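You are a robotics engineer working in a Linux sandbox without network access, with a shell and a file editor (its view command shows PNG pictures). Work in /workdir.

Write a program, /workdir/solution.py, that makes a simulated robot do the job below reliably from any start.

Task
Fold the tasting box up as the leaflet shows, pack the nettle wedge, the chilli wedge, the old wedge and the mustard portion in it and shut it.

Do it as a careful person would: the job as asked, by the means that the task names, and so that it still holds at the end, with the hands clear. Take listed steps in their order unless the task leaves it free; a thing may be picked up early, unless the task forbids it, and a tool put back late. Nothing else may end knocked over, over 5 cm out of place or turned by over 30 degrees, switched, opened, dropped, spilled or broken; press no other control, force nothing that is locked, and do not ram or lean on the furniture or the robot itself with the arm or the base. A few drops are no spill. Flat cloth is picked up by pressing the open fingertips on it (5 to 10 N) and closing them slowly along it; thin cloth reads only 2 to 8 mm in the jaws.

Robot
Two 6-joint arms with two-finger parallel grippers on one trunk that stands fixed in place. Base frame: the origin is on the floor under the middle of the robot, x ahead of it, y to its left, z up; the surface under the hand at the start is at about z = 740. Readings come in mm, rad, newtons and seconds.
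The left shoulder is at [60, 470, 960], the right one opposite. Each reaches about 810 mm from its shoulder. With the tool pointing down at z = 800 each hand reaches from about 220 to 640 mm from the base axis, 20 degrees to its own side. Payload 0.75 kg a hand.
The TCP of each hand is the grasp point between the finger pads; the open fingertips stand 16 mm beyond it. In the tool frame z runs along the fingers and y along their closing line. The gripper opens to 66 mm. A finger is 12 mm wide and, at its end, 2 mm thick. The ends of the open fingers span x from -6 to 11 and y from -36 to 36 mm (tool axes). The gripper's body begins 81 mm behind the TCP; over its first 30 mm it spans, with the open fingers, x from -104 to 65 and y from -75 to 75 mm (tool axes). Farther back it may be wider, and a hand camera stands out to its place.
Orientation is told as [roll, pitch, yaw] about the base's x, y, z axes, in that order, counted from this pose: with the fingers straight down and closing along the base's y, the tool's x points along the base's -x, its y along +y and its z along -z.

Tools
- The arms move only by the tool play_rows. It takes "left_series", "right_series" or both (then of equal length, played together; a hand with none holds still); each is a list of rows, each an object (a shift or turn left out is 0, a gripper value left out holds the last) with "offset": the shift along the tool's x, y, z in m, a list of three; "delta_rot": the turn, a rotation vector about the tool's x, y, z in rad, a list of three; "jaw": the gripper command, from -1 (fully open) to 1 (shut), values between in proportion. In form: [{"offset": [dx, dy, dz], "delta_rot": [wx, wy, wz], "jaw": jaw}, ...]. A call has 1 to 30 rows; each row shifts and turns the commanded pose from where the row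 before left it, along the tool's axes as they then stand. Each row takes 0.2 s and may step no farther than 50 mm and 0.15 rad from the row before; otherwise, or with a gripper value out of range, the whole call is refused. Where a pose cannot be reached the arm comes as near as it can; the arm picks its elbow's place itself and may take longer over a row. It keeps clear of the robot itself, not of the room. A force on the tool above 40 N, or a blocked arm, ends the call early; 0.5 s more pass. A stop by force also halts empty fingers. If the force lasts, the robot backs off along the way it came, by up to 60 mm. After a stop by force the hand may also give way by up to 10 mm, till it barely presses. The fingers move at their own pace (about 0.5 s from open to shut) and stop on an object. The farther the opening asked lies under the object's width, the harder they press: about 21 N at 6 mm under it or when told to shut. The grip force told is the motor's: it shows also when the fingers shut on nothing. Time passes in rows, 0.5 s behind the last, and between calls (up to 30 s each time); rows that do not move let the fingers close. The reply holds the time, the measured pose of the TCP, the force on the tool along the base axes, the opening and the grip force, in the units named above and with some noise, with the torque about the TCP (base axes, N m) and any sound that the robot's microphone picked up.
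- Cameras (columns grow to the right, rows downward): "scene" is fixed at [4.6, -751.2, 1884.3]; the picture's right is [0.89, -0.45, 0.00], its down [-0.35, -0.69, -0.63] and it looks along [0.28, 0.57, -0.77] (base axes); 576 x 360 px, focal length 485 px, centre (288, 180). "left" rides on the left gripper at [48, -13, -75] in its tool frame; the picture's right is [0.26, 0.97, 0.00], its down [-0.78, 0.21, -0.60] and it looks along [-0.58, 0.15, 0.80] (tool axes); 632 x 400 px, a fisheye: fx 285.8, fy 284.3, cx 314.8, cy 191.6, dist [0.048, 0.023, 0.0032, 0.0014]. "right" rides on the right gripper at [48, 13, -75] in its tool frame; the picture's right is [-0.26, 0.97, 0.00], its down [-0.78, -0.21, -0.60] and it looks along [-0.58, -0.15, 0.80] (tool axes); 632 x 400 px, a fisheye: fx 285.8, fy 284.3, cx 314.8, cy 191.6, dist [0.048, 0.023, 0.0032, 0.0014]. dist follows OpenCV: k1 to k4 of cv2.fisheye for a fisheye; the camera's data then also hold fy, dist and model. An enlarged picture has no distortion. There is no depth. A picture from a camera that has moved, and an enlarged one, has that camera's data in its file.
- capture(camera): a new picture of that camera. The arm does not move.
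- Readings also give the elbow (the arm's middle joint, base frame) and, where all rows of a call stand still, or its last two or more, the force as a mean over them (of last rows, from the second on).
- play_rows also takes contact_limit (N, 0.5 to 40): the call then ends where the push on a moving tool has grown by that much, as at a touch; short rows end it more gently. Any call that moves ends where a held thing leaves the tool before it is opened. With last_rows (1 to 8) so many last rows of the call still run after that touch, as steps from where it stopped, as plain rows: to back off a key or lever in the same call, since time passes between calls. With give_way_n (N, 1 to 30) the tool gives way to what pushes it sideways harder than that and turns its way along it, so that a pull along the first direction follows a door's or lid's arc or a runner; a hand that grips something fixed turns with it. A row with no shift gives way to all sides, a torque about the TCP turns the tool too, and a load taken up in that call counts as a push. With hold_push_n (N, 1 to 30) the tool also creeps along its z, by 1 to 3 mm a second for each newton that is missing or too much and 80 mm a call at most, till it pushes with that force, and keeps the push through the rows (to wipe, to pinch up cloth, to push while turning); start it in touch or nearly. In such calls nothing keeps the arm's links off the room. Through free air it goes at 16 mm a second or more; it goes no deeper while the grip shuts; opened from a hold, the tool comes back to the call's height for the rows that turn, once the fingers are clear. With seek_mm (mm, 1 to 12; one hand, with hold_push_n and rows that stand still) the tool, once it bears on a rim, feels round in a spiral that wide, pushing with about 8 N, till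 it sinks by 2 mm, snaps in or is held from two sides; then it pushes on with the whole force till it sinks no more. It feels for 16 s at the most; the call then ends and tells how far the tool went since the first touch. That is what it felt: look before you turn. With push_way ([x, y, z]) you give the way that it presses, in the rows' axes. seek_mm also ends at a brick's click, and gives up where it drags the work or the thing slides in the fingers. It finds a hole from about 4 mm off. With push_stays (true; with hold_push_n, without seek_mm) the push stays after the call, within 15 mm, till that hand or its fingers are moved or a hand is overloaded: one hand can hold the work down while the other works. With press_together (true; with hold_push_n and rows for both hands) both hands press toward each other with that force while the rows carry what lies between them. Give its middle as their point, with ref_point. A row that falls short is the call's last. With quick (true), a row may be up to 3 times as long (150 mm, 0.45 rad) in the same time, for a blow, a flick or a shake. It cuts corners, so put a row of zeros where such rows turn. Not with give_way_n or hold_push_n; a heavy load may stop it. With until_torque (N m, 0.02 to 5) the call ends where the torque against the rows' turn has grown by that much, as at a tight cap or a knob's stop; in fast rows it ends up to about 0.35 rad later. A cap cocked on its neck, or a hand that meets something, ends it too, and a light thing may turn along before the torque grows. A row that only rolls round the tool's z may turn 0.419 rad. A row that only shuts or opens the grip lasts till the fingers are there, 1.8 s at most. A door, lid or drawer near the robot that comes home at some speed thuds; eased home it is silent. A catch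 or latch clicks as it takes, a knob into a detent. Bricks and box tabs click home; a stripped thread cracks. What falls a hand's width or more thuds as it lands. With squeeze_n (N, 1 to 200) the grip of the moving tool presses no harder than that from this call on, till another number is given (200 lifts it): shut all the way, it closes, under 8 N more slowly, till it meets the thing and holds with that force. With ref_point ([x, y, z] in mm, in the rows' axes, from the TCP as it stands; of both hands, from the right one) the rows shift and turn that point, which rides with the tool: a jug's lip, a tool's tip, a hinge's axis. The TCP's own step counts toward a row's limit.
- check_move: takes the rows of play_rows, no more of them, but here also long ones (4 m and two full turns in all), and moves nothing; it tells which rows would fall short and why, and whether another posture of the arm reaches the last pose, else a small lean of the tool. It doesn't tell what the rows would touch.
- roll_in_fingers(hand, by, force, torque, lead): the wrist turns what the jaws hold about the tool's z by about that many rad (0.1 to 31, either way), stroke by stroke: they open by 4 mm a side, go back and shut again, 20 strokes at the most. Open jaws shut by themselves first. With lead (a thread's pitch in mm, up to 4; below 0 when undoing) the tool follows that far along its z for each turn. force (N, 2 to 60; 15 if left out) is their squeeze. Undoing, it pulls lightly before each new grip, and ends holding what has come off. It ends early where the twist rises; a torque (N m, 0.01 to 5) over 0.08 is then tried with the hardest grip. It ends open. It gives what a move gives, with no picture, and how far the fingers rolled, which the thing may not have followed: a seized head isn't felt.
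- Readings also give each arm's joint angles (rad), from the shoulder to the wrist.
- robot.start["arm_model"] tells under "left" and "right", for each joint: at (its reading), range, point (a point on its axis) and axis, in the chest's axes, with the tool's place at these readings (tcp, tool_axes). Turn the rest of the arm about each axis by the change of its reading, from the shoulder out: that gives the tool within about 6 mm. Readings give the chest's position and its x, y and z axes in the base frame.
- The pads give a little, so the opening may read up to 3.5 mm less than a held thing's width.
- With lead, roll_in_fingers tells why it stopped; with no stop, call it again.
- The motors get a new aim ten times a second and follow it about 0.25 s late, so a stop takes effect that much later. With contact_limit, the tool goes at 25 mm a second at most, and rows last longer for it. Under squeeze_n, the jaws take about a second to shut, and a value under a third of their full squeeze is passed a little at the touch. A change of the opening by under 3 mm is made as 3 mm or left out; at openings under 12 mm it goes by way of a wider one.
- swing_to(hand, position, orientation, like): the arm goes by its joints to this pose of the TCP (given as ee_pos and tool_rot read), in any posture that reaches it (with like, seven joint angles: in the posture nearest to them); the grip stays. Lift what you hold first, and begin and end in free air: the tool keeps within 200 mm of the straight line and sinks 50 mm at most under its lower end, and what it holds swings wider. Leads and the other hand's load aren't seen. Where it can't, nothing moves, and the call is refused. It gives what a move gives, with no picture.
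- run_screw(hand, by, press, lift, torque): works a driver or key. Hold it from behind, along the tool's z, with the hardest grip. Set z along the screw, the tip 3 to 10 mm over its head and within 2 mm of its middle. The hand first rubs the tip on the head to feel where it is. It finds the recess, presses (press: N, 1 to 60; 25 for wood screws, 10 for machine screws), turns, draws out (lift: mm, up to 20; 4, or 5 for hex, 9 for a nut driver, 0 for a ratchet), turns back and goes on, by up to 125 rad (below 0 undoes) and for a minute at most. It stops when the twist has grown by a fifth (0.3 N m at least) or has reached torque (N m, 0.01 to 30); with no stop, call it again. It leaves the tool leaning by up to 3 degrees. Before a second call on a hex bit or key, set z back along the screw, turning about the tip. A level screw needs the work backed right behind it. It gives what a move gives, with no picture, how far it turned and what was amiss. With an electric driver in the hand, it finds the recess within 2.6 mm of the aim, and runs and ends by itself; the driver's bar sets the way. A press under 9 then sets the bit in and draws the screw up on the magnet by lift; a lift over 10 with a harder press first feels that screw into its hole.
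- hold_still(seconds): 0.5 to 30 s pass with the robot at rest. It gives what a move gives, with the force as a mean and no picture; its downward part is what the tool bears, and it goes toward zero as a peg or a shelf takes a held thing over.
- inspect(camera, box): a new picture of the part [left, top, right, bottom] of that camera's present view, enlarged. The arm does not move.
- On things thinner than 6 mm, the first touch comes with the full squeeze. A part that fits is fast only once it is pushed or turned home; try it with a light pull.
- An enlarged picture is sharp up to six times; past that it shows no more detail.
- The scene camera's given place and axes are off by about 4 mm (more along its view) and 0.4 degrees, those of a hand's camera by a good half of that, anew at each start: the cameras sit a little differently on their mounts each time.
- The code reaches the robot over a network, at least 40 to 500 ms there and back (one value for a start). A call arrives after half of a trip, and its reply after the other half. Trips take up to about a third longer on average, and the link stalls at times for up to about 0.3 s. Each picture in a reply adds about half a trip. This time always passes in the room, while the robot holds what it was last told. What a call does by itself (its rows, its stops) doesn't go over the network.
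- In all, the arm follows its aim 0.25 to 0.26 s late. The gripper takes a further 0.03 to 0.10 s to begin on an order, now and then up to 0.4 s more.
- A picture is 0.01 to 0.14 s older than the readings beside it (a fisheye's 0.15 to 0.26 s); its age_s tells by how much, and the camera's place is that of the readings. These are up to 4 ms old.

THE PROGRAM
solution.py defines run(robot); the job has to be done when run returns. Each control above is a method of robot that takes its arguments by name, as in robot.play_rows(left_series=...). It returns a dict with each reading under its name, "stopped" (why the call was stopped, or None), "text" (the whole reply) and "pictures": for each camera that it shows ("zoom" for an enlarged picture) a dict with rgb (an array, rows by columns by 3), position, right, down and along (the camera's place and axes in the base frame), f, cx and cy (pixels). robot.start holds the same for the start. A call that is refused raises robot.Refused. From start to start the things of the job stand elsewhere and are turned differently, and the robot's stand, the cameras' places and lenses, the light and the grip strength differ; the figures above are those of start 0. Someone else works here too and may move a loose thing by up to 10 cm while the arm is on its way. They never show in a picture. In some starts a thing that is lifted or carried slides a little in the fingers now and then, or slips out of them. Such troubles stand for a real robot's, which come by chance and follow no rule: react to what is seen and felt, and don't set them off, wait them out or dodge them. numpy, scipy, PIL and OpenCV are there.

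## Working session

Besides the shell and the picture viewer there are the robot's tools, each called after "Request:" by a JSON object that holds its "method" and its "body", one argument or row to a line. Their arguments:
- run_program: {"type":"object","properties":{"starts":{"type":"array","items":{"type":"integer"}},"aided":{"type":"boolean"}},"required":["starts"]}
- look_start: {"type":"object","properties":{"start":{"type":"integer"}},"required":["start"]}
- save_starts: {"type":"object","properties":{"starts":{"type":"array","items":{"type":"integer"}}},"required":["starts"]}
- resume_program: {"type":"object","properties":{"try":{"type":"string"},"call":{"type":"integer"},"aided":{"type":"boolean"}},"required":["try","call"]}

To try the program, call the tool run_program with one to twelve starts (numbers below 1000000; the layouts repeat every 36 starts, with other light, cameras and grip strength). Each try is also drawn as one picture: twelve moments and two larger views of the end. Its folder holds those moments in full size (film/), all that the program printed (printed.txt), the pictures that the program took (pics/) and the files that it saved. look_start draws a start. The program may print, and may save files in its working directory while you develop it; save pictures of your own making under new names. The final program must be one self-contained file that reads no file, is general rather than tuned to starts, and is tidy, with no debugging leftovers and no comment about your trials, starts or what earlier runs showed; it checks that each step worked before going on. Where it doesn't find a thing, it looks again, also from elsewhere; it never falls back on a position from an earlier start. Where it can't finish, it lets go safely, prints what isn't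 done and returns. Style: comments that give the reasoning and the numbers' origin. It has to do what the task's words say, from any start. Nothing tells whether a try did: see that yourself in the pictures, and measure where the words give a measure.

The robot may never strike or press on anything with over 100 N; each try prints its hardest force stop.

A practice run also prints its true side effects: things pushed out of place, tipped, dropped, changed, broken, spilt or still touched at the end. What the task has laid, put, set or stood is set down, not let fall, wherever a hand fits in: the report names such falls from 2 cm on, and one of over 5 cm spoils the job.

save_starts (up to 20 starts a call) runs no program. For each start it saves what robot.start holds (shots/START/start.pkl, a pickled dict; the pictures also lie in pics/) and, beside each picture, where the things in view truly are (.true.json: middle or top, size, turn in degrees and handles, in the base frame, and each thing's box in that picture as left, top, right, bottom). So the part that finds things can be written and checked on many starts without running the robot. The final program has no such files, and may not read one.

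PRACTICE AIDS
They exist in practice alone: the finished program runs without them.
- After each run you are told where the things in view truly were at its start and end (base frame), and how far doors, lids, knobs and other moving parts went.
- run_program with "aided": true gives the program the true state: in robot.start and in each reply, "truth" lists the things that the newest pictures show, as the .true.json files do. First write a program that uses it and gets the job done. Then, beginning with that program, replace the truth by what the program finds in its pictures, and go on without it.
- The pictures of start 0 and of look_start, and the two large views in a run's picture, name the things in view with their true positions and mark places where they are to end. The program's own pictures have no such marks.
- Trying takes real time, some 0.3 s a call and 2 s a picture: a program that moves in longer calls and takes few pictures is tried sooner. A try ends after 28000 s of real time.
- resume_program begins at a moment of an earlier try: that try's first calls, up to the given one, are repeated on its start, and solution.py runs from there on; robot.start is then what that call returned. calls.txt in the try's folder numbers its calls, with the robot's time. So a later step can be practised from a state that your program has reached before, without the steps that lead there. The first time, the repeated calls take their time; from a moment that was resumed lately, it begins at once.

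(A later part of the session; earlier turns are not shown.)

```bash
cd /workdir; ls dev dev/src dev/exp; wc -l dev/src/*
```

```text
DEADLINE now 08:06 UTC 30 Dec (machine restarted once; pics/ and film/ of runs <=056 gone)
Run 056: colour thresholds fail on starts 8, 14 (need adaptive). Straddle FAILS on 13 and 10 (fragile) -> try direct lift w/ holder and N~14. ck: 056_start13 call 74 ck_drag, 056_start10 call 82 ck_drag. dev/alltruth.pkl = truth of all 36 layouts.
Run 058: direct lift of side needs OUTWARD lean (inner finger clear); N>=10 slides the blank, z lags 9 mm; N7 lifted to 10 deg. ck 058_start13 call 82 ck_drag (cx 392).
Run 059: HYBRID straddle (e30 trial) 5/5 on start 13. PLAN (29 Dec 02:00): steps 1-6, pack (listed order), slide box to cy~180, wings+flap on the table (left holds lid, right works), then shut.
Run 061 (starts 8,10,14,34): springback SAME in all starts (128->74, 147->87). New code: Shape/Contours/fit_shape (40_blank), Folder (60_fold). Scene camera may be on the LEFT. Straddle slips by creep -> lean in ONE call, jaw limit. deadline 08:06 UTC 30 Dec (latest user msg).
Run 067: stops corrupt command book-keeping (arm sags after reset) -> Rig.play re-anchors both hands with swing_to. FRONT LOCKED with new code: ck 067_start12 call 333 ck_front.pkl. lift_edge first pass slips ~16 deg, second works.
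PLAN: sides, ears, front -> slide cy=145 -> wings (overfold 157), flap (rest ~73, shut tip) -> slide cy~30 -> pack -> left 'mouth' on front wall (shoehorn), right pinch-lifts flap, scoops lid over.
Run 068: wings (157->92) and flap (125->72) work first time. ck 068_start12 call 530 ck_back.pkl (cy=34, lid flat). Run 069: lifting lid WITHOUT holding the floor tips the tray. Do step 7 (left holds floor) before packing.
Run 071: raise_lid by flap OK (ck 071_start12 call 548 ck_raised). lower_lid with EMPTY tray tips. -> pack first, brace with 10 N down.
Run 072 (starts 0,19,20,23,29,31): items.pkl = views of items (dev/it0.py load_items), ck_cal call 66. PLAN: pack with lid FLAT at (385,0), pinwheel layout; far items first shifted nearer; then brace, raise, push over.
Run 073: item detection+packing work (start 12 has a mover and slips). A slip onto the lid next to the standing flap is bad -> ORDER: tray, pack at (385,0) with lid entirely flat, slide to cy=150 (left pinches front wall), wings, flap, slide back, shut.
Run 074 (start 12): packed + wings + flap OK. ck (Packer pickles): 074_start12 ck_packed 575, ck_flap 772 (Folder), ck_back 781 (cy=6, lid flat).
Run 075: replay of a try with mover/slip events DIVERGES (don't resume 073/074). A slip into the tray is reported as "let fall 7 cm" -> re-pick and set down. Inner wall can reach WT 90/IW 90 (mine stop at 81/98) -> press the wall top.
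dev:
alltruth.pkl
build.sh
cal1.py
cal2.py
cal3.py
cal4.pkl
cal4.py
col1.py
col2.py
dry.py
exp
fit1.py
geom.py
gripviews.pkl
it0.py
it1.py
k1.py
kin0.py
lag1.py
lag2.py
lag3.py
leaf.py
lib0.py
list_starts.py
load.py
m0.png
m1.png
m2.png
old
p.sh
plot.py
rect0.py
servo1.py
servo2.py
snaps.py
src
t1.py
t2.py
top.py
v.png
v2.png
vis0.py
which

dev/exp:
d1.py
e1.py
e10.py
e11.py
e12.py
e13.py
e14.py
e15.py
e16.py
e17.py
e18.py
e19.py
e2.py
e20.py
e21.py
e22.py
e23.py
e24.py
e25.py
e26.py
e27.py
e28.py
e29.py
e3.py
e30.py
e31.py
e32.py
e33.py
e34.py
e35.py
e36.py
e37.py
e38.py
e39.py
e4.py
e40.py
e41.py
e5.py
e6.py
e7.py
e8.py
e9.py

dev/src:
10_base.py
20_arm.py
30_vision.py
35_box.py
40_blank.py
45_items.py
50_robot.py
60_fold.py
65_pack.py
70_job.py
90_dev.py
    84 dev/src/10_base.py
   149 dev/src/20_arm.py
    75 dev/src/30_vision.py
    91 dev/src/35_box.py
   231 dev/src/40_blank.py
   126 dev/src/45_items.py
   235 dev/src/50_robot.py
   423 dev/src/60_fold.py
   249 dev/src/65_pack.py
   128 dev/src/70_job.py
   146 dev/src/90_dev.py
  1937 total
```

```bash
cd /workdir; cat dev/src/60_fold.py
```

```text
# ---------------------------------------------------------------------------------------------
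# Folding
# ---------------------------------------------------------------------------------------------

def astride(F, lean, tilt, toward, mount):
    """The tool's axes with the jaws closing across the crease F.

    The hand leans in over the crease by `lean`, and along it by `tilt` toward the direction
    `toward`; its bulky camera mount sticks out that way if `mount` is 1, and the other way if -1.
    """
    s = np.sign(F[:3, 1] @ toward)
    x = vec(0, -s * mount, 0)
    return (F[:3, :3] @ about_y(-rad(lean)) @ turn(vec(-s * rad(tilt), 0, 0))
            @ np.stack([x, np.cross(-UP, x), -UP], 1))


def fingertip(R, jaw=0, toward=UP):
    """The lowest corner, in the tool frame, of the pad of the finger that lies `toward`."""
    return vec(3 - 7 * np.clip(R[2, 0] * 20, -1, 1), np.sign(R[:, 1] @ toward) * jaw / 2, 16)


def finger_at(F, point, R, jaw=0, which=1):
    """The pose that puts the outer (1) or inner (-1) finger at a point of the crease frame F."""
    return tip_at(apply(F, point), R, fingertip(R, jaw, which * F[:3, 0]))


def backed(T, distance):
    """The pose T, drawn back along the fingers."""
    return T @ pose(-UP * distance)


class Folder:
    """Folds the box with both hands, and keeps track of its shape."""

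    def __init__(self, rig, shape):
        self.rig, self.shape = rig, shape
        self.fixed = []             # creases that are locked, and hidden inside the front wall
        self.middle = 0.0           # the place along v that the work is at
        self.holder = None

    def angle(self, name):
        return self.shape.angles.get(name, 0.0)

    def crease(self, name, at):
        """The frame of a crease whose parent panel lies flat, at a place along it."""
        C = PANELS[name].crease.copy()
        C[int(abs(C[1, 1]) > 0.5), 3] = at
        return self.shape.frame @ C

    def own_side(self, hand):
        return V * self.rig.arms[hand].side

    def finger(self, hand, F, which=1):
        """Where a finger is, in the frame F."""
        arm = self.rig.arms[hand]
        T = inverse(F) @ arm.tool()
        return apply(T, fingertip(T[:3, :3], arm.width, U * which))

    # Looking

    def watch_pose(self, hand):
        """High over the work, the camera looking across it between the open fingers."""
        side = self.rig.arms[hand].side
        point = apply(self.shape.frame, (-20, self.middle + 135 * side, 230))
        return tip_at(point, hand_axes((0, 15 * side), -90 * side))

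    def withdraw(self):
        self.rig.play({hand: self.rig.joint_track(hand, [self.watch_pose(hand)], 66) for hand in HANDS})

    def see(self, **ranges):
        """Measure the box anew. Names and ranges of creases that may have moved far can be given."""
        ranges = {name.replace("_", " "): limits for name, limits in ranges.items()}
        for _ in range(3):
            self.withdraw()
            views = self.rig.look(*HANDS)
            shape = fit_shape(views, self.shape, ranges, self.fixed)
            dev_seen(self, views, shape, ranges)
            if shape.support > 120:
                self.shape = shape
                return
            self.rig.rest()
            self.shape = self.rig.find(self.shape, 30)
        raise Trouble("the box cannot be made out")

    # Holding and pushing

    def hold(self, hand, at, jaw=40, tilt=30, press=24):
        """Press a flat panel onto the table. The pads only grip up to a tilt of about 35 degrees."""
        F = self.shape.frame @ crease((*at, 0), U)
        R = astride(F, 0, tilt, self.own_side(hand), 1)
        self.rig.travel(hand, finger_at(F, UP * 100, R), jaw=jaw)
        self.rig.go(hand, finger_at(F, UP * 14, R), step=20)
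        self.rig.settle(hand)
        self.rig.go(hand, finger_at(F, UP * 4.3, R), *[(finger_at(F, UP * CARD, R), jaw, -press * UP)] * 2, step=5)
        self.holder = (hand, press)

    def back_off(self):
        """After a stop: open both hands, and draw them back along their fingers."""
        rig, self.holder = self.rig, None
        for hand, arm in rig.arms.items():
            T, wide = arm.tool(), min(arm.width + 10, 66)
            rig.go(hand, *[(T, wide, NONE)] * 3, squeeze_n=200)
            rig.travel(hand, next(B for B in (backed(T, 70), backed(T, 35), T) if arm.solve(B) is not None))

    def release(self):
        if self.holder:
            arm = self.rig.arms[self.holder[0]]
            T = arm.tool(arm.aim)
            self.rig.go(arm.name, T, pose(UP * 100) @ T)
            self.holder = None

    def work(self, *goals, step=5, **options):
        """Move the free hand, while the holder pushes back against it so that the box stays put."""
        holder, press = self.holder
        track = self.rig.track(OTHER[holder], goals, step)
        aim = self.rig.arms[holder].aim
        return self.rig.play({OTHER[holder]: track,
                              holder: [(aim, None, -press * UP - 0.7 * push * (1, 1, 0)) for _, _, push in track]},
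                             **options)

    def start_fold(self, name, at, top=30):
        """Give a panel that lies flat its first bend.

        One finger presses on the card just inside the crease, the other is squeezed against the
        panel's cut edge, and the hand leans over, so that friction takes the edge up with it.
        """
        hand = OTHER[self.holder[0]]
        rig, arm, F, length = self.rig, self.rig.arms[hand], self.crease(name, at), PANELS[name].length
        out, wide = F[:3, 0], length + 10.5
        # The jaws are never told to shut, so that they do not snap if the edge slips off the pad.
        tight = length - 12
        toward = self.own_side(hand) if abs(out[0]) > 0.5 else U

        def outer(x, z, lean=-4):
            return finger_at(F, (x, 0, z), astride(F, lean, 0, toward, 1), wide, 1)

        above = outer(length - 15, 80, 0)
        rig.travel(hand, above, jaw=wide)
        rig.go(hand, outer(length + 5, 25), outer(length + 5, 6), step=20)
        rig.settle(hand, 0.8)
        # The edge is only 2.8 mm high, so the outer finger feels for it along the table.
        feel = -4 * UP - 5 * out
        self.work((outer(length + 5, 1), wide, NONE), (outer(length + 4, 0), wide, -4 * UP),
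                  *[(outer(length, 0), wide, feel)] * 3)
        edge = self.finger(hand, F)[0]
        dev_note(self, hand, F, 'edge')

        def inner(lean):
            return finger_at(F, (edge - wide, 0, CARD), astride(F, lean, 0, toward, 1), wide, -1)

        self.work((outer(edge, 0, -3), wide, feel), *[(inner(-2), wide, feel - 4 * UP)] * 2)
        self.work(*[(inner(-2), tight, feel - 4 * UP)] * 6, squeeze_n=5)
        push = -24 * UP - 3 * out
        self.work((inner(-0.5), tight, -12 * UP - 4 * out), (inner(0), tight, push))
        # The edge creeps along the pad all the while, so the rest is done in one go.
        leans = [lean for lean in range(3, top + 1, 3) if arm.solve(inner(lean + 1), arm.aim) is not None]
        self.work(*[(inner(lean), tight, push) for lean in [0, 0] + leans], step=8, squeeze_n=13)
        dev_note(self, hand, F, f'top {leans[-1]}')
        self.work((inner(leans[-1] * 0.7), tight, push), (inner(leans[-1] * 0.4), tight, -12 * UP), step=8)
        dev_note(self, hand, F, f'back')
        T, wide = arm.tool(), min(arm.width + 8, 66)
        self.work(*[(T, wide, -12 * UP)] * 3, (T, wide, NONE), (pose(UP * 30) @ T, wide, NONE),
                  step=15, squeeze_n=200)
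        rig.go(hand, above)

    def push_over(self, name, at, top, dwell=10):
        """Push a side or wing over to `top` degrees with the pad of the outer finger, and hold it
        there: the crease creeps for about ten seconds."""
        hand = OTHER[self.holder[0]]
        rig, F, length, start = self.rig, self.crease(name, at), PANELS[name].length, self.angle(name)
        # The hand has to lean away from the holder: along the crease if it can, else back from it.
        along = abs(F[:3, 1] @ V) > 0.5
        R, jaw = (astride(F, -6, 42, self.own_side(hand), -1), 66) if along else (astride(F, -38, 0, U, 1), 0)
        radius = length - 11

        def pad(x, z):
            return finger_at(F, (x, 0, z), R, jaw)

        def arc(angle, r=radius, force=0):
            c, s = np.cos(rad(angle)), np.sin(rad(angle))
            return pad(r * c + CARD / 2 * s, CARD / 2 * (1 - c) + r * s), jaw, force * (F[:3, :3] @ vec(-s, 0, c))

        behind = max(length * np.cos(rad(start)) + 8, 12)
        low = pad(behind, np.interp(start, (20, 70), (4, 30)))
        rig.travel(hand, backed(low, 120), jaw=jaw)
        rig.go(hand, low, step=20)
        rig.settle(hand)
        # While the panel is low the finger rises with its edge, which would otherwise jam on the pad.
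        way = [(8, radius - 2, 0), (20, radius - 6, 0), (40, radius - 6, 0), (60, radius - 4, 0),
               (80, radius, 1), (100, radius, 2), (120, radius, 3)]
        rig.go(hand, *[arc(*step) for step in way if start - 15 < step[0] < top - 5], arc(top, force=4), step=5)
        dev_note(self, hand, F, 'top')
        force, since, reached = 4.0, None, 0.0
        for _ in range(40):
            x, _, z = self.finger(hand, F)
            angle = deg(np.arctan2(z - CARD / 2, x)) + 2
            reached = max(reached, angle)
            if since is None and angle > top - 1.5:
                since, force = rig.time, force * 0.75
            if since is not None and rig.time - since > dwell:
                break
            force = np.clip(force + np.clip(0.4 * (top - angle), -3, 2), 0, 20)
            rig.go(hand, arc(top, force=force))
        dev_note(self, hand, F, f'held {reached:.0f} f{force:.0f}')
        rig.go(hand, *[arc(angle) for angle in (120, 100, 80, 65) if angle < top], backed(pad(25, 40), 90), step=10)
        return reached

    def fold_ear(self, name):
        """Swing an ear of a standing side round to 150 degrees, from where it springs back to 85.

        The pad pushes low down: higher up it would tip the side in and jam the ear on the floor.
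        """
        hand = OTHER[self.holder[0]]
        rig, frame, start = self.rig, self.shape.frame, self.angle(name) - 8
        s, t = np.sign(PANELS[name].crease[:2, 3])
        jaw, radius = 50, 47

        def arc(angle, clear=0, up=0):
            c, n = np.cos(rad(angle)), np.sin(rad(angle))
            normal = vec(s * c, t * n, 0)
            lean = np.interp(angle, (0, 90, 160), (7, 0, -17))
            R = turn(rad([0, lean * s, 0])) @ hand_axes((0, 36 * t), -90 * t)
            # The pad meets the ear with a corner: it is 14 mm wide and 2 mm thick.
            off = 7 * abs(R[:, 0] @ normal) + 2 * max(-c, 0) + CARD / 2 + clear
            point = vec(s * (92.5 - radius * n), t * (93.2 + radius * c), 13 + angle / 20 + up)
            return frame @ tip_at(point + off * normal, R, TIP + (0, np.sign(R[0, 1] * s) * jaw / 2, 0))

        rig.travel(hand, arc(start, 17, 65), jaw=jaw)
        rig.go(hand, arc(start, 15), step=20)
        rig.go(hand, *[arc(angle) for angle in np.linspace(start, 160, 14)], step=8)
        dev_note(self, hand, frame, 'round')
        rig.note(rig.robot.hold_still(seconds=1))
        rig.go(hand, *[arc(angle) for angle in (140, 120, 100, 80, 65)], arc(65, 0, 70), step=20)

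    def nudge(self, name):
        """Stand a side upright again; friction in its crease leaves it some 8 degrees of play."""
        hand = OTHER[self.holder[0]]
        rig, s, t = self.rig, np.sign(PANELS[name].crease[0, 3]), self.rig.arms[hand].side
        R = hand_axes((5 * s, 30 * t), -90 * t)

        def at(clear, z):
            return self.shape.frame @ tip_at((s * (93 + clear), 45 * t, z), R, TIP + (0, np.sign(R[0, 1] * s) * 33, 0))

        rig.travel(hand, at(22, 90), jaw=66)
        rig.go(hand, at(22, 38), step=20)
        rig.go(hand, at(-3, 38), at(-3, 38), step=6)
        dev_note(self, hand, self.shape.frame, 'nudge')
        rig.go(hand, at(15, 38), at(15, 90), step=20)

    def lift_edge(self, name, length, top=42, push=10):
        """Raise a long panel by the friction of a pad on its edge; its long lever makes that light."""
        hand = OTHER[self.holder[0]]
        rig, F = self.rig, self.crease(name, 0)

        def at(angle, clear=0, force=0, down=0, up=0):
            c, s = np.cos(rad(angle)), np.sin(rad(angle))
            R = turn(F[:3, 1] * rad(np.interp(angle, (0, 22, 42), (8, -16, -22)))) @ self.shape.frame[:3, :3] @ TOOL_DOWN
            point = ((length + clear) * c + CARD / 2 * s, 0, CARD / 2 * (1 - c) + (length + clear) * s + up)
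            return finger_at(F, point, R, 34), 34, -force * (F[:3, 0] * c + UP * s) - down * UP

        rig.travel(hand, at(0, 12, up=100)[0], jaw=34)
        rig.go(hand, at(0, 10, up=10), step=20)
        rig.settle(hand, 0.8)
        self.work(at(0, 9, up=1), at(0, 7, 0, 3), at(0, 0, 2, 3), *[at(0, 0, push, 3)] * 2)
        dev_note(self, hand, F, 'edge')
        self.work(*[at(angle, 0, push) for angle in np.linspace(0, top, 9)[1:]], step=10)
        dev_note(self, hand, F, 'top')
        self.work(at(top - 10, 0, push / 2), at(top - 20, 12), at(top - 20, 14, up=60), step=12)

    def roll_front(self):
        """Stand the front wall up, roll the inner wall over the ears and press its tabs home.

        The inner finger leads the inner wall all the way; the outer one ends behind the front wall.
        """
        rig, frame, hand = self.rig, self.shape.frame, "left"
        F, clicks = self.crease("front", 0), self.rig.clicks

        def at(v, z, lean, wide, down=0):
            R = hand_axes((0, lean))
            return frame @ tip_at((0, v, z), R, TIP - (0, wide / 2, 0)), wide, -down * UP

        def behind(front, top, inner, along, *rest):
            move = folded({"front": front, "top": top, "inner": inner})["inner"]
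            return at(*apply(move, (0, 156.4 + along, -1))[1:], *rest)

        rig.travel(hand, at(240, 90, 40, 0)[0], jaw=0)
        rig.go(hand, at(222, 8, 40, 0), step=20)
        rig.go(hand, at(200, 5, 40, 0), *[behind(front, 8, 7, along, 38, wide) for front, along, wide in (
            (10, 45, 0), (25, 43, 12), (40, 43, 30), (55, 43, 45), (72, 43, 60), (90, 43, 62))], step=6)
        dev_note(self, hand, F, 'up')
        # The wall top folds first, to its limit of 98 degrees, and only then the inner wall.
        rig.go(hand, *[behind(91, top, inner, 45, lean, wide) for top, inner, lean, wide in (
            (20, 12, 38, 62), (40, 12, 36, 65), (60, 12, 30, 65), (80, 12, 18, 62), (96, 14, 10, 56))], step=5)
        dev_note(self, hand, F, 'over')
        for inner, lean, wide, down in ((25, 4, 51, 3), (35, 0, 45, 5), (42, 0, 41, 6), (48, 0, 37, 7), (54, 0, 32, 8), (54, 0, 32, 12)):
            rig.go(hand, behind(91, 98, inner, 46, lean, wide, down), step=5)
        dev_note(self, hand, F, 'down')
        # Pinching the two walls together swings the tabs along the floor to their slots.
        # Any push downward would jam them there, so the hand pulls up a little instead.
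        height = self.finger(hand, F)[2]
        for wide in (30, 26, 22, 18, 14, 10):
            rig.go(hand, at(99 - wide, height, 0, wide, -2), step=6)
            dev_note(self, hand, F, f'w{wide}')
        T = at(88, height, 0, 10)[0]
        rig.go(hand, *[(T, 0, NONE)] * 5)
        dev_note(self, hand, F, 'pinch')
        T = rig.arms[hand].tool()
        for force in (10, 15, 20, 25, 30):
            rig.go(hand, (T, 0, -force * UP))
            if rig.clicks > clicks + 1:
                break
        dev_note(self, hand, F, f'home {force}')
        T = rig.arms[hand].tool()
        rig.go(hand, (T, 0, NONE), *[(T, 25, NONE)] * 3, pose(UP * 90) @ T)

    def press_top(self, u):
        """Press on the top of the front wall, which drives the tabs fully into their slots."""
        rig, R = self.rig, self.shape.frame[:3, :3] @ hand_axes(roll=-90)
        T = tip_at(apply(self.shape.frame, (u, 91, 56)), R)
        rig.travel("left", raised(T, 50), jaw=20)
        rig.go("left", raised(T, 10), step=15)
        rig.settle("left")
        for force in (0, 8, 16, 24):
            rig.go("left", *[(T, 20, -force * UP)] * 2, step=5)
            dev_note(self, "left", self.crease("front", 0), f'top {force}')
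        rig.go("left", T, raised(T, 60))

    def brace(self):
        """Take the top of the front wall between the left hand's slanting fingers. They keep the
        box from sliding, and the back of the upper one is a ramp that leads the flap inside."""
        rig, frame, R = self.rig, self.shape.frame, hand_axes((0, 45))
        T = frame @ tip_at((0, 85.2, 54), R, TIP - (0, 9, 0))
        rig.travel("left", backed(T, 90), jaw=18)
        rig.go("left", backed(T, 14), step=20)
        rig.settle("left")
        rig.go("left", backed(T, 3), *[(T, 18, -9 * UP)] * 2, step=4)
        dev_note(self, "left", self.crease("front", 0), 'brace')

    def on_lid(self, back, lid):
        return self.shape.frame @ folded({"back": back, "lid": lid})["lid"]

    def raise_lid(self):
        """Carry the lid upright by its flap, and hold it there for the back wall's crease to creep."""
        rig, flap, start = self.rig, self.angle("flap"), self.angle("back")
        point = apply(folded({"flap": flap})["flap"], (0, -332.7 - 18, CARD / 2))

        def at(back, pull=0):
            # The hand lags behind the lid's turn by as much as the flap's crease takes without a set.
            move = self.on_lid(back, min(0.5 * back, 6))
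            R = hand_axes((0, flap - 90 - 0.35 * back)) @ about_y(rad(-14))
            return move @ tip_at(point, R), None, -pull * move[:3, 1]

        T = at(start)[0]
        top = max(back for back in range(50, 89, 2) if rig.arms["right"].solve(at(back + 2)[0]) is not None)
        rig.travel("right", backed(T, 70), jaw=40)
        rig.go("right", T, step=15)
        rig.go("right", *[(T, 0, NONE)] * 5, squeeze_n=12)
        # A light pull keeps the lid in line with the back wall, whose crease is the stiffer one.
        for back in np.linspace(start, top, 7)[1:]:
            rig.go("right", at(back, 2), step=15)
            dev_note(self, "right", self.crease("back", 0), 'lifted')
        rig.note(rig.robot.hold_still(seconds=8))
        rig.go("right", *[at(back) for back in np.linspace(top, top / 2, 5)[1:]], step=15)
        dev_note(self, "right", self.crease("back", 0), 'back')
        T = rig.arms["right"].tool()
        rig.go("right", *[(T, 40, NONE)] * 3, backed(T, 60), squeeze_n=200)
        dev_note(self, "right", self.crease("back", 0), 'let go')

    def behind_lid(self, back, lid, along, lean, clear=1.5, force=0):
        """The right hand's shut fingertips on the lid's outer face, so far from its crease."""
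        move = self.on_lid(back, lid)
        R = self.shape.frame[:3, :3] @ hand_axes((0, -lean))
        return tip_at(apply(move, (0, -149.5 - along, -clear)), R), 0, force * move[:3, 2]

    def lower_lid(self):
        rig, F, at, start = self.rig, self.crease("back", 0), self.behind_lid, self.angle("back")
        first = at(start, 0, 150, 58, 25)[0]
        rig.travel("right", pose((0, -80, 120)) @ first, pose((0, -80, 0)) @ first, jaw=0)
        rig.go("right", first, step=20)
        for back, lid, along in ((start + 5, 3, 150), (50, 6, 140), (65, 10, 115), (78, 13, 100), (90, 17, 100)):
            rig.go("right", at(back, lid, along, 58), step=12)
            dev_note(self, "right", F, f'up {back:.0f}')
        for lid in (25, 35, 45, 55, 62, 68, 73, 78, 82):
            rig.go("right", at(90, lid, 100, np.interp(lid, (15, 70), (58, 28)), force=np.interp(lid, (60, 75), (2, 4))), step=6)
            dev_note(self, "right", F, f'lid {lid}')
            if lid in (35, 68, 82): snap(rig, f'lid{lid}', self.shape.frame, (-120, -150, 0), (120, 150, 200))
        checkpoint(self, 'horn')
        T = rig.arms["left"].tool()
        rig.go("left", T, backed(T, 25), backed(T, 90), step=10)
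        dev_note(self, "right", F, 'horn out')
        rig.go("right", at(90, 90, 100, 28, force=5), at(90, 90, 100, 28, force=12), step=5)
        dev_note(self, "right", F, 'pressed')
        rig.note(rig.robot.hold_still(seconds=10))
        rig.go("right", at(90, 90, 100, 28), at(90, 90, 100, 28, 80))
        dev_note(self, "right", F, 'free')

    def slide(self, goal):
        """Slide the box over the table. A fingertip presses on the lid; the other hand presses on
        the front wall while that is flat, and pinches it once it stands."""
        rig, place, pinch = self.rig, self.shape.place, bool(self.fixed)
        spots = {"left": (0, 93, 40) if pinch else (20, 150, CARD), "right": (30, -230, CARD)}
        press = {"left": 0 if pinch else 8, "right": 5 if pinch else 8}
        grip = {"left": 0 if pinch else 40, "right": 40}

        def at(hand, place, up=0):
            return tip_at(apply(flat(*place), spots[hand] + UP * up), about_z(place[2]) @ TOOL_DOWN)

        def both(goals, step):
            rig.play({hand: rig.track(hand, goals(hand), step) for hand in HANDS})

        rig.play({hand: rig.joint_track(hand, [at(hand, place, 100)], 40) for hand in HANDS})
        both(lambda hand: [at(hand, place, 12)], 20)
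        both(lambda hand: [at(hand, place, 1)] + [(at(hand, place), grip[hand], -press[hand] * UP)] * 3, 5)
        shifts = {hand: (at(hand, goal) - at(hand, place))[:3, 3] for hand in HANDS}
        count = int(max(map(np.linalg.norm, shifts.values())) / 8) + 1
        # Card slides on this table with a friction of 0.47, half of that under the pads.
        both(lambda hand: [(at(hand, on_the_way), grip[hand], press[hand] * (0.47 * unit(shifts[hand]) - UP))
                           for on_the_way in np.linspace(place, goal, count + 1)[1:]]
             + [(at(hand, goal), grip[hand], -press[hand] * UP)] * 2, 20)
        both(lambda hand: [(at(hand, goal), 40, NONE)] * 3 + [at(hand, goal, 100)], 20)
        self.shape = Shape(goal, self.shape.angles)
```

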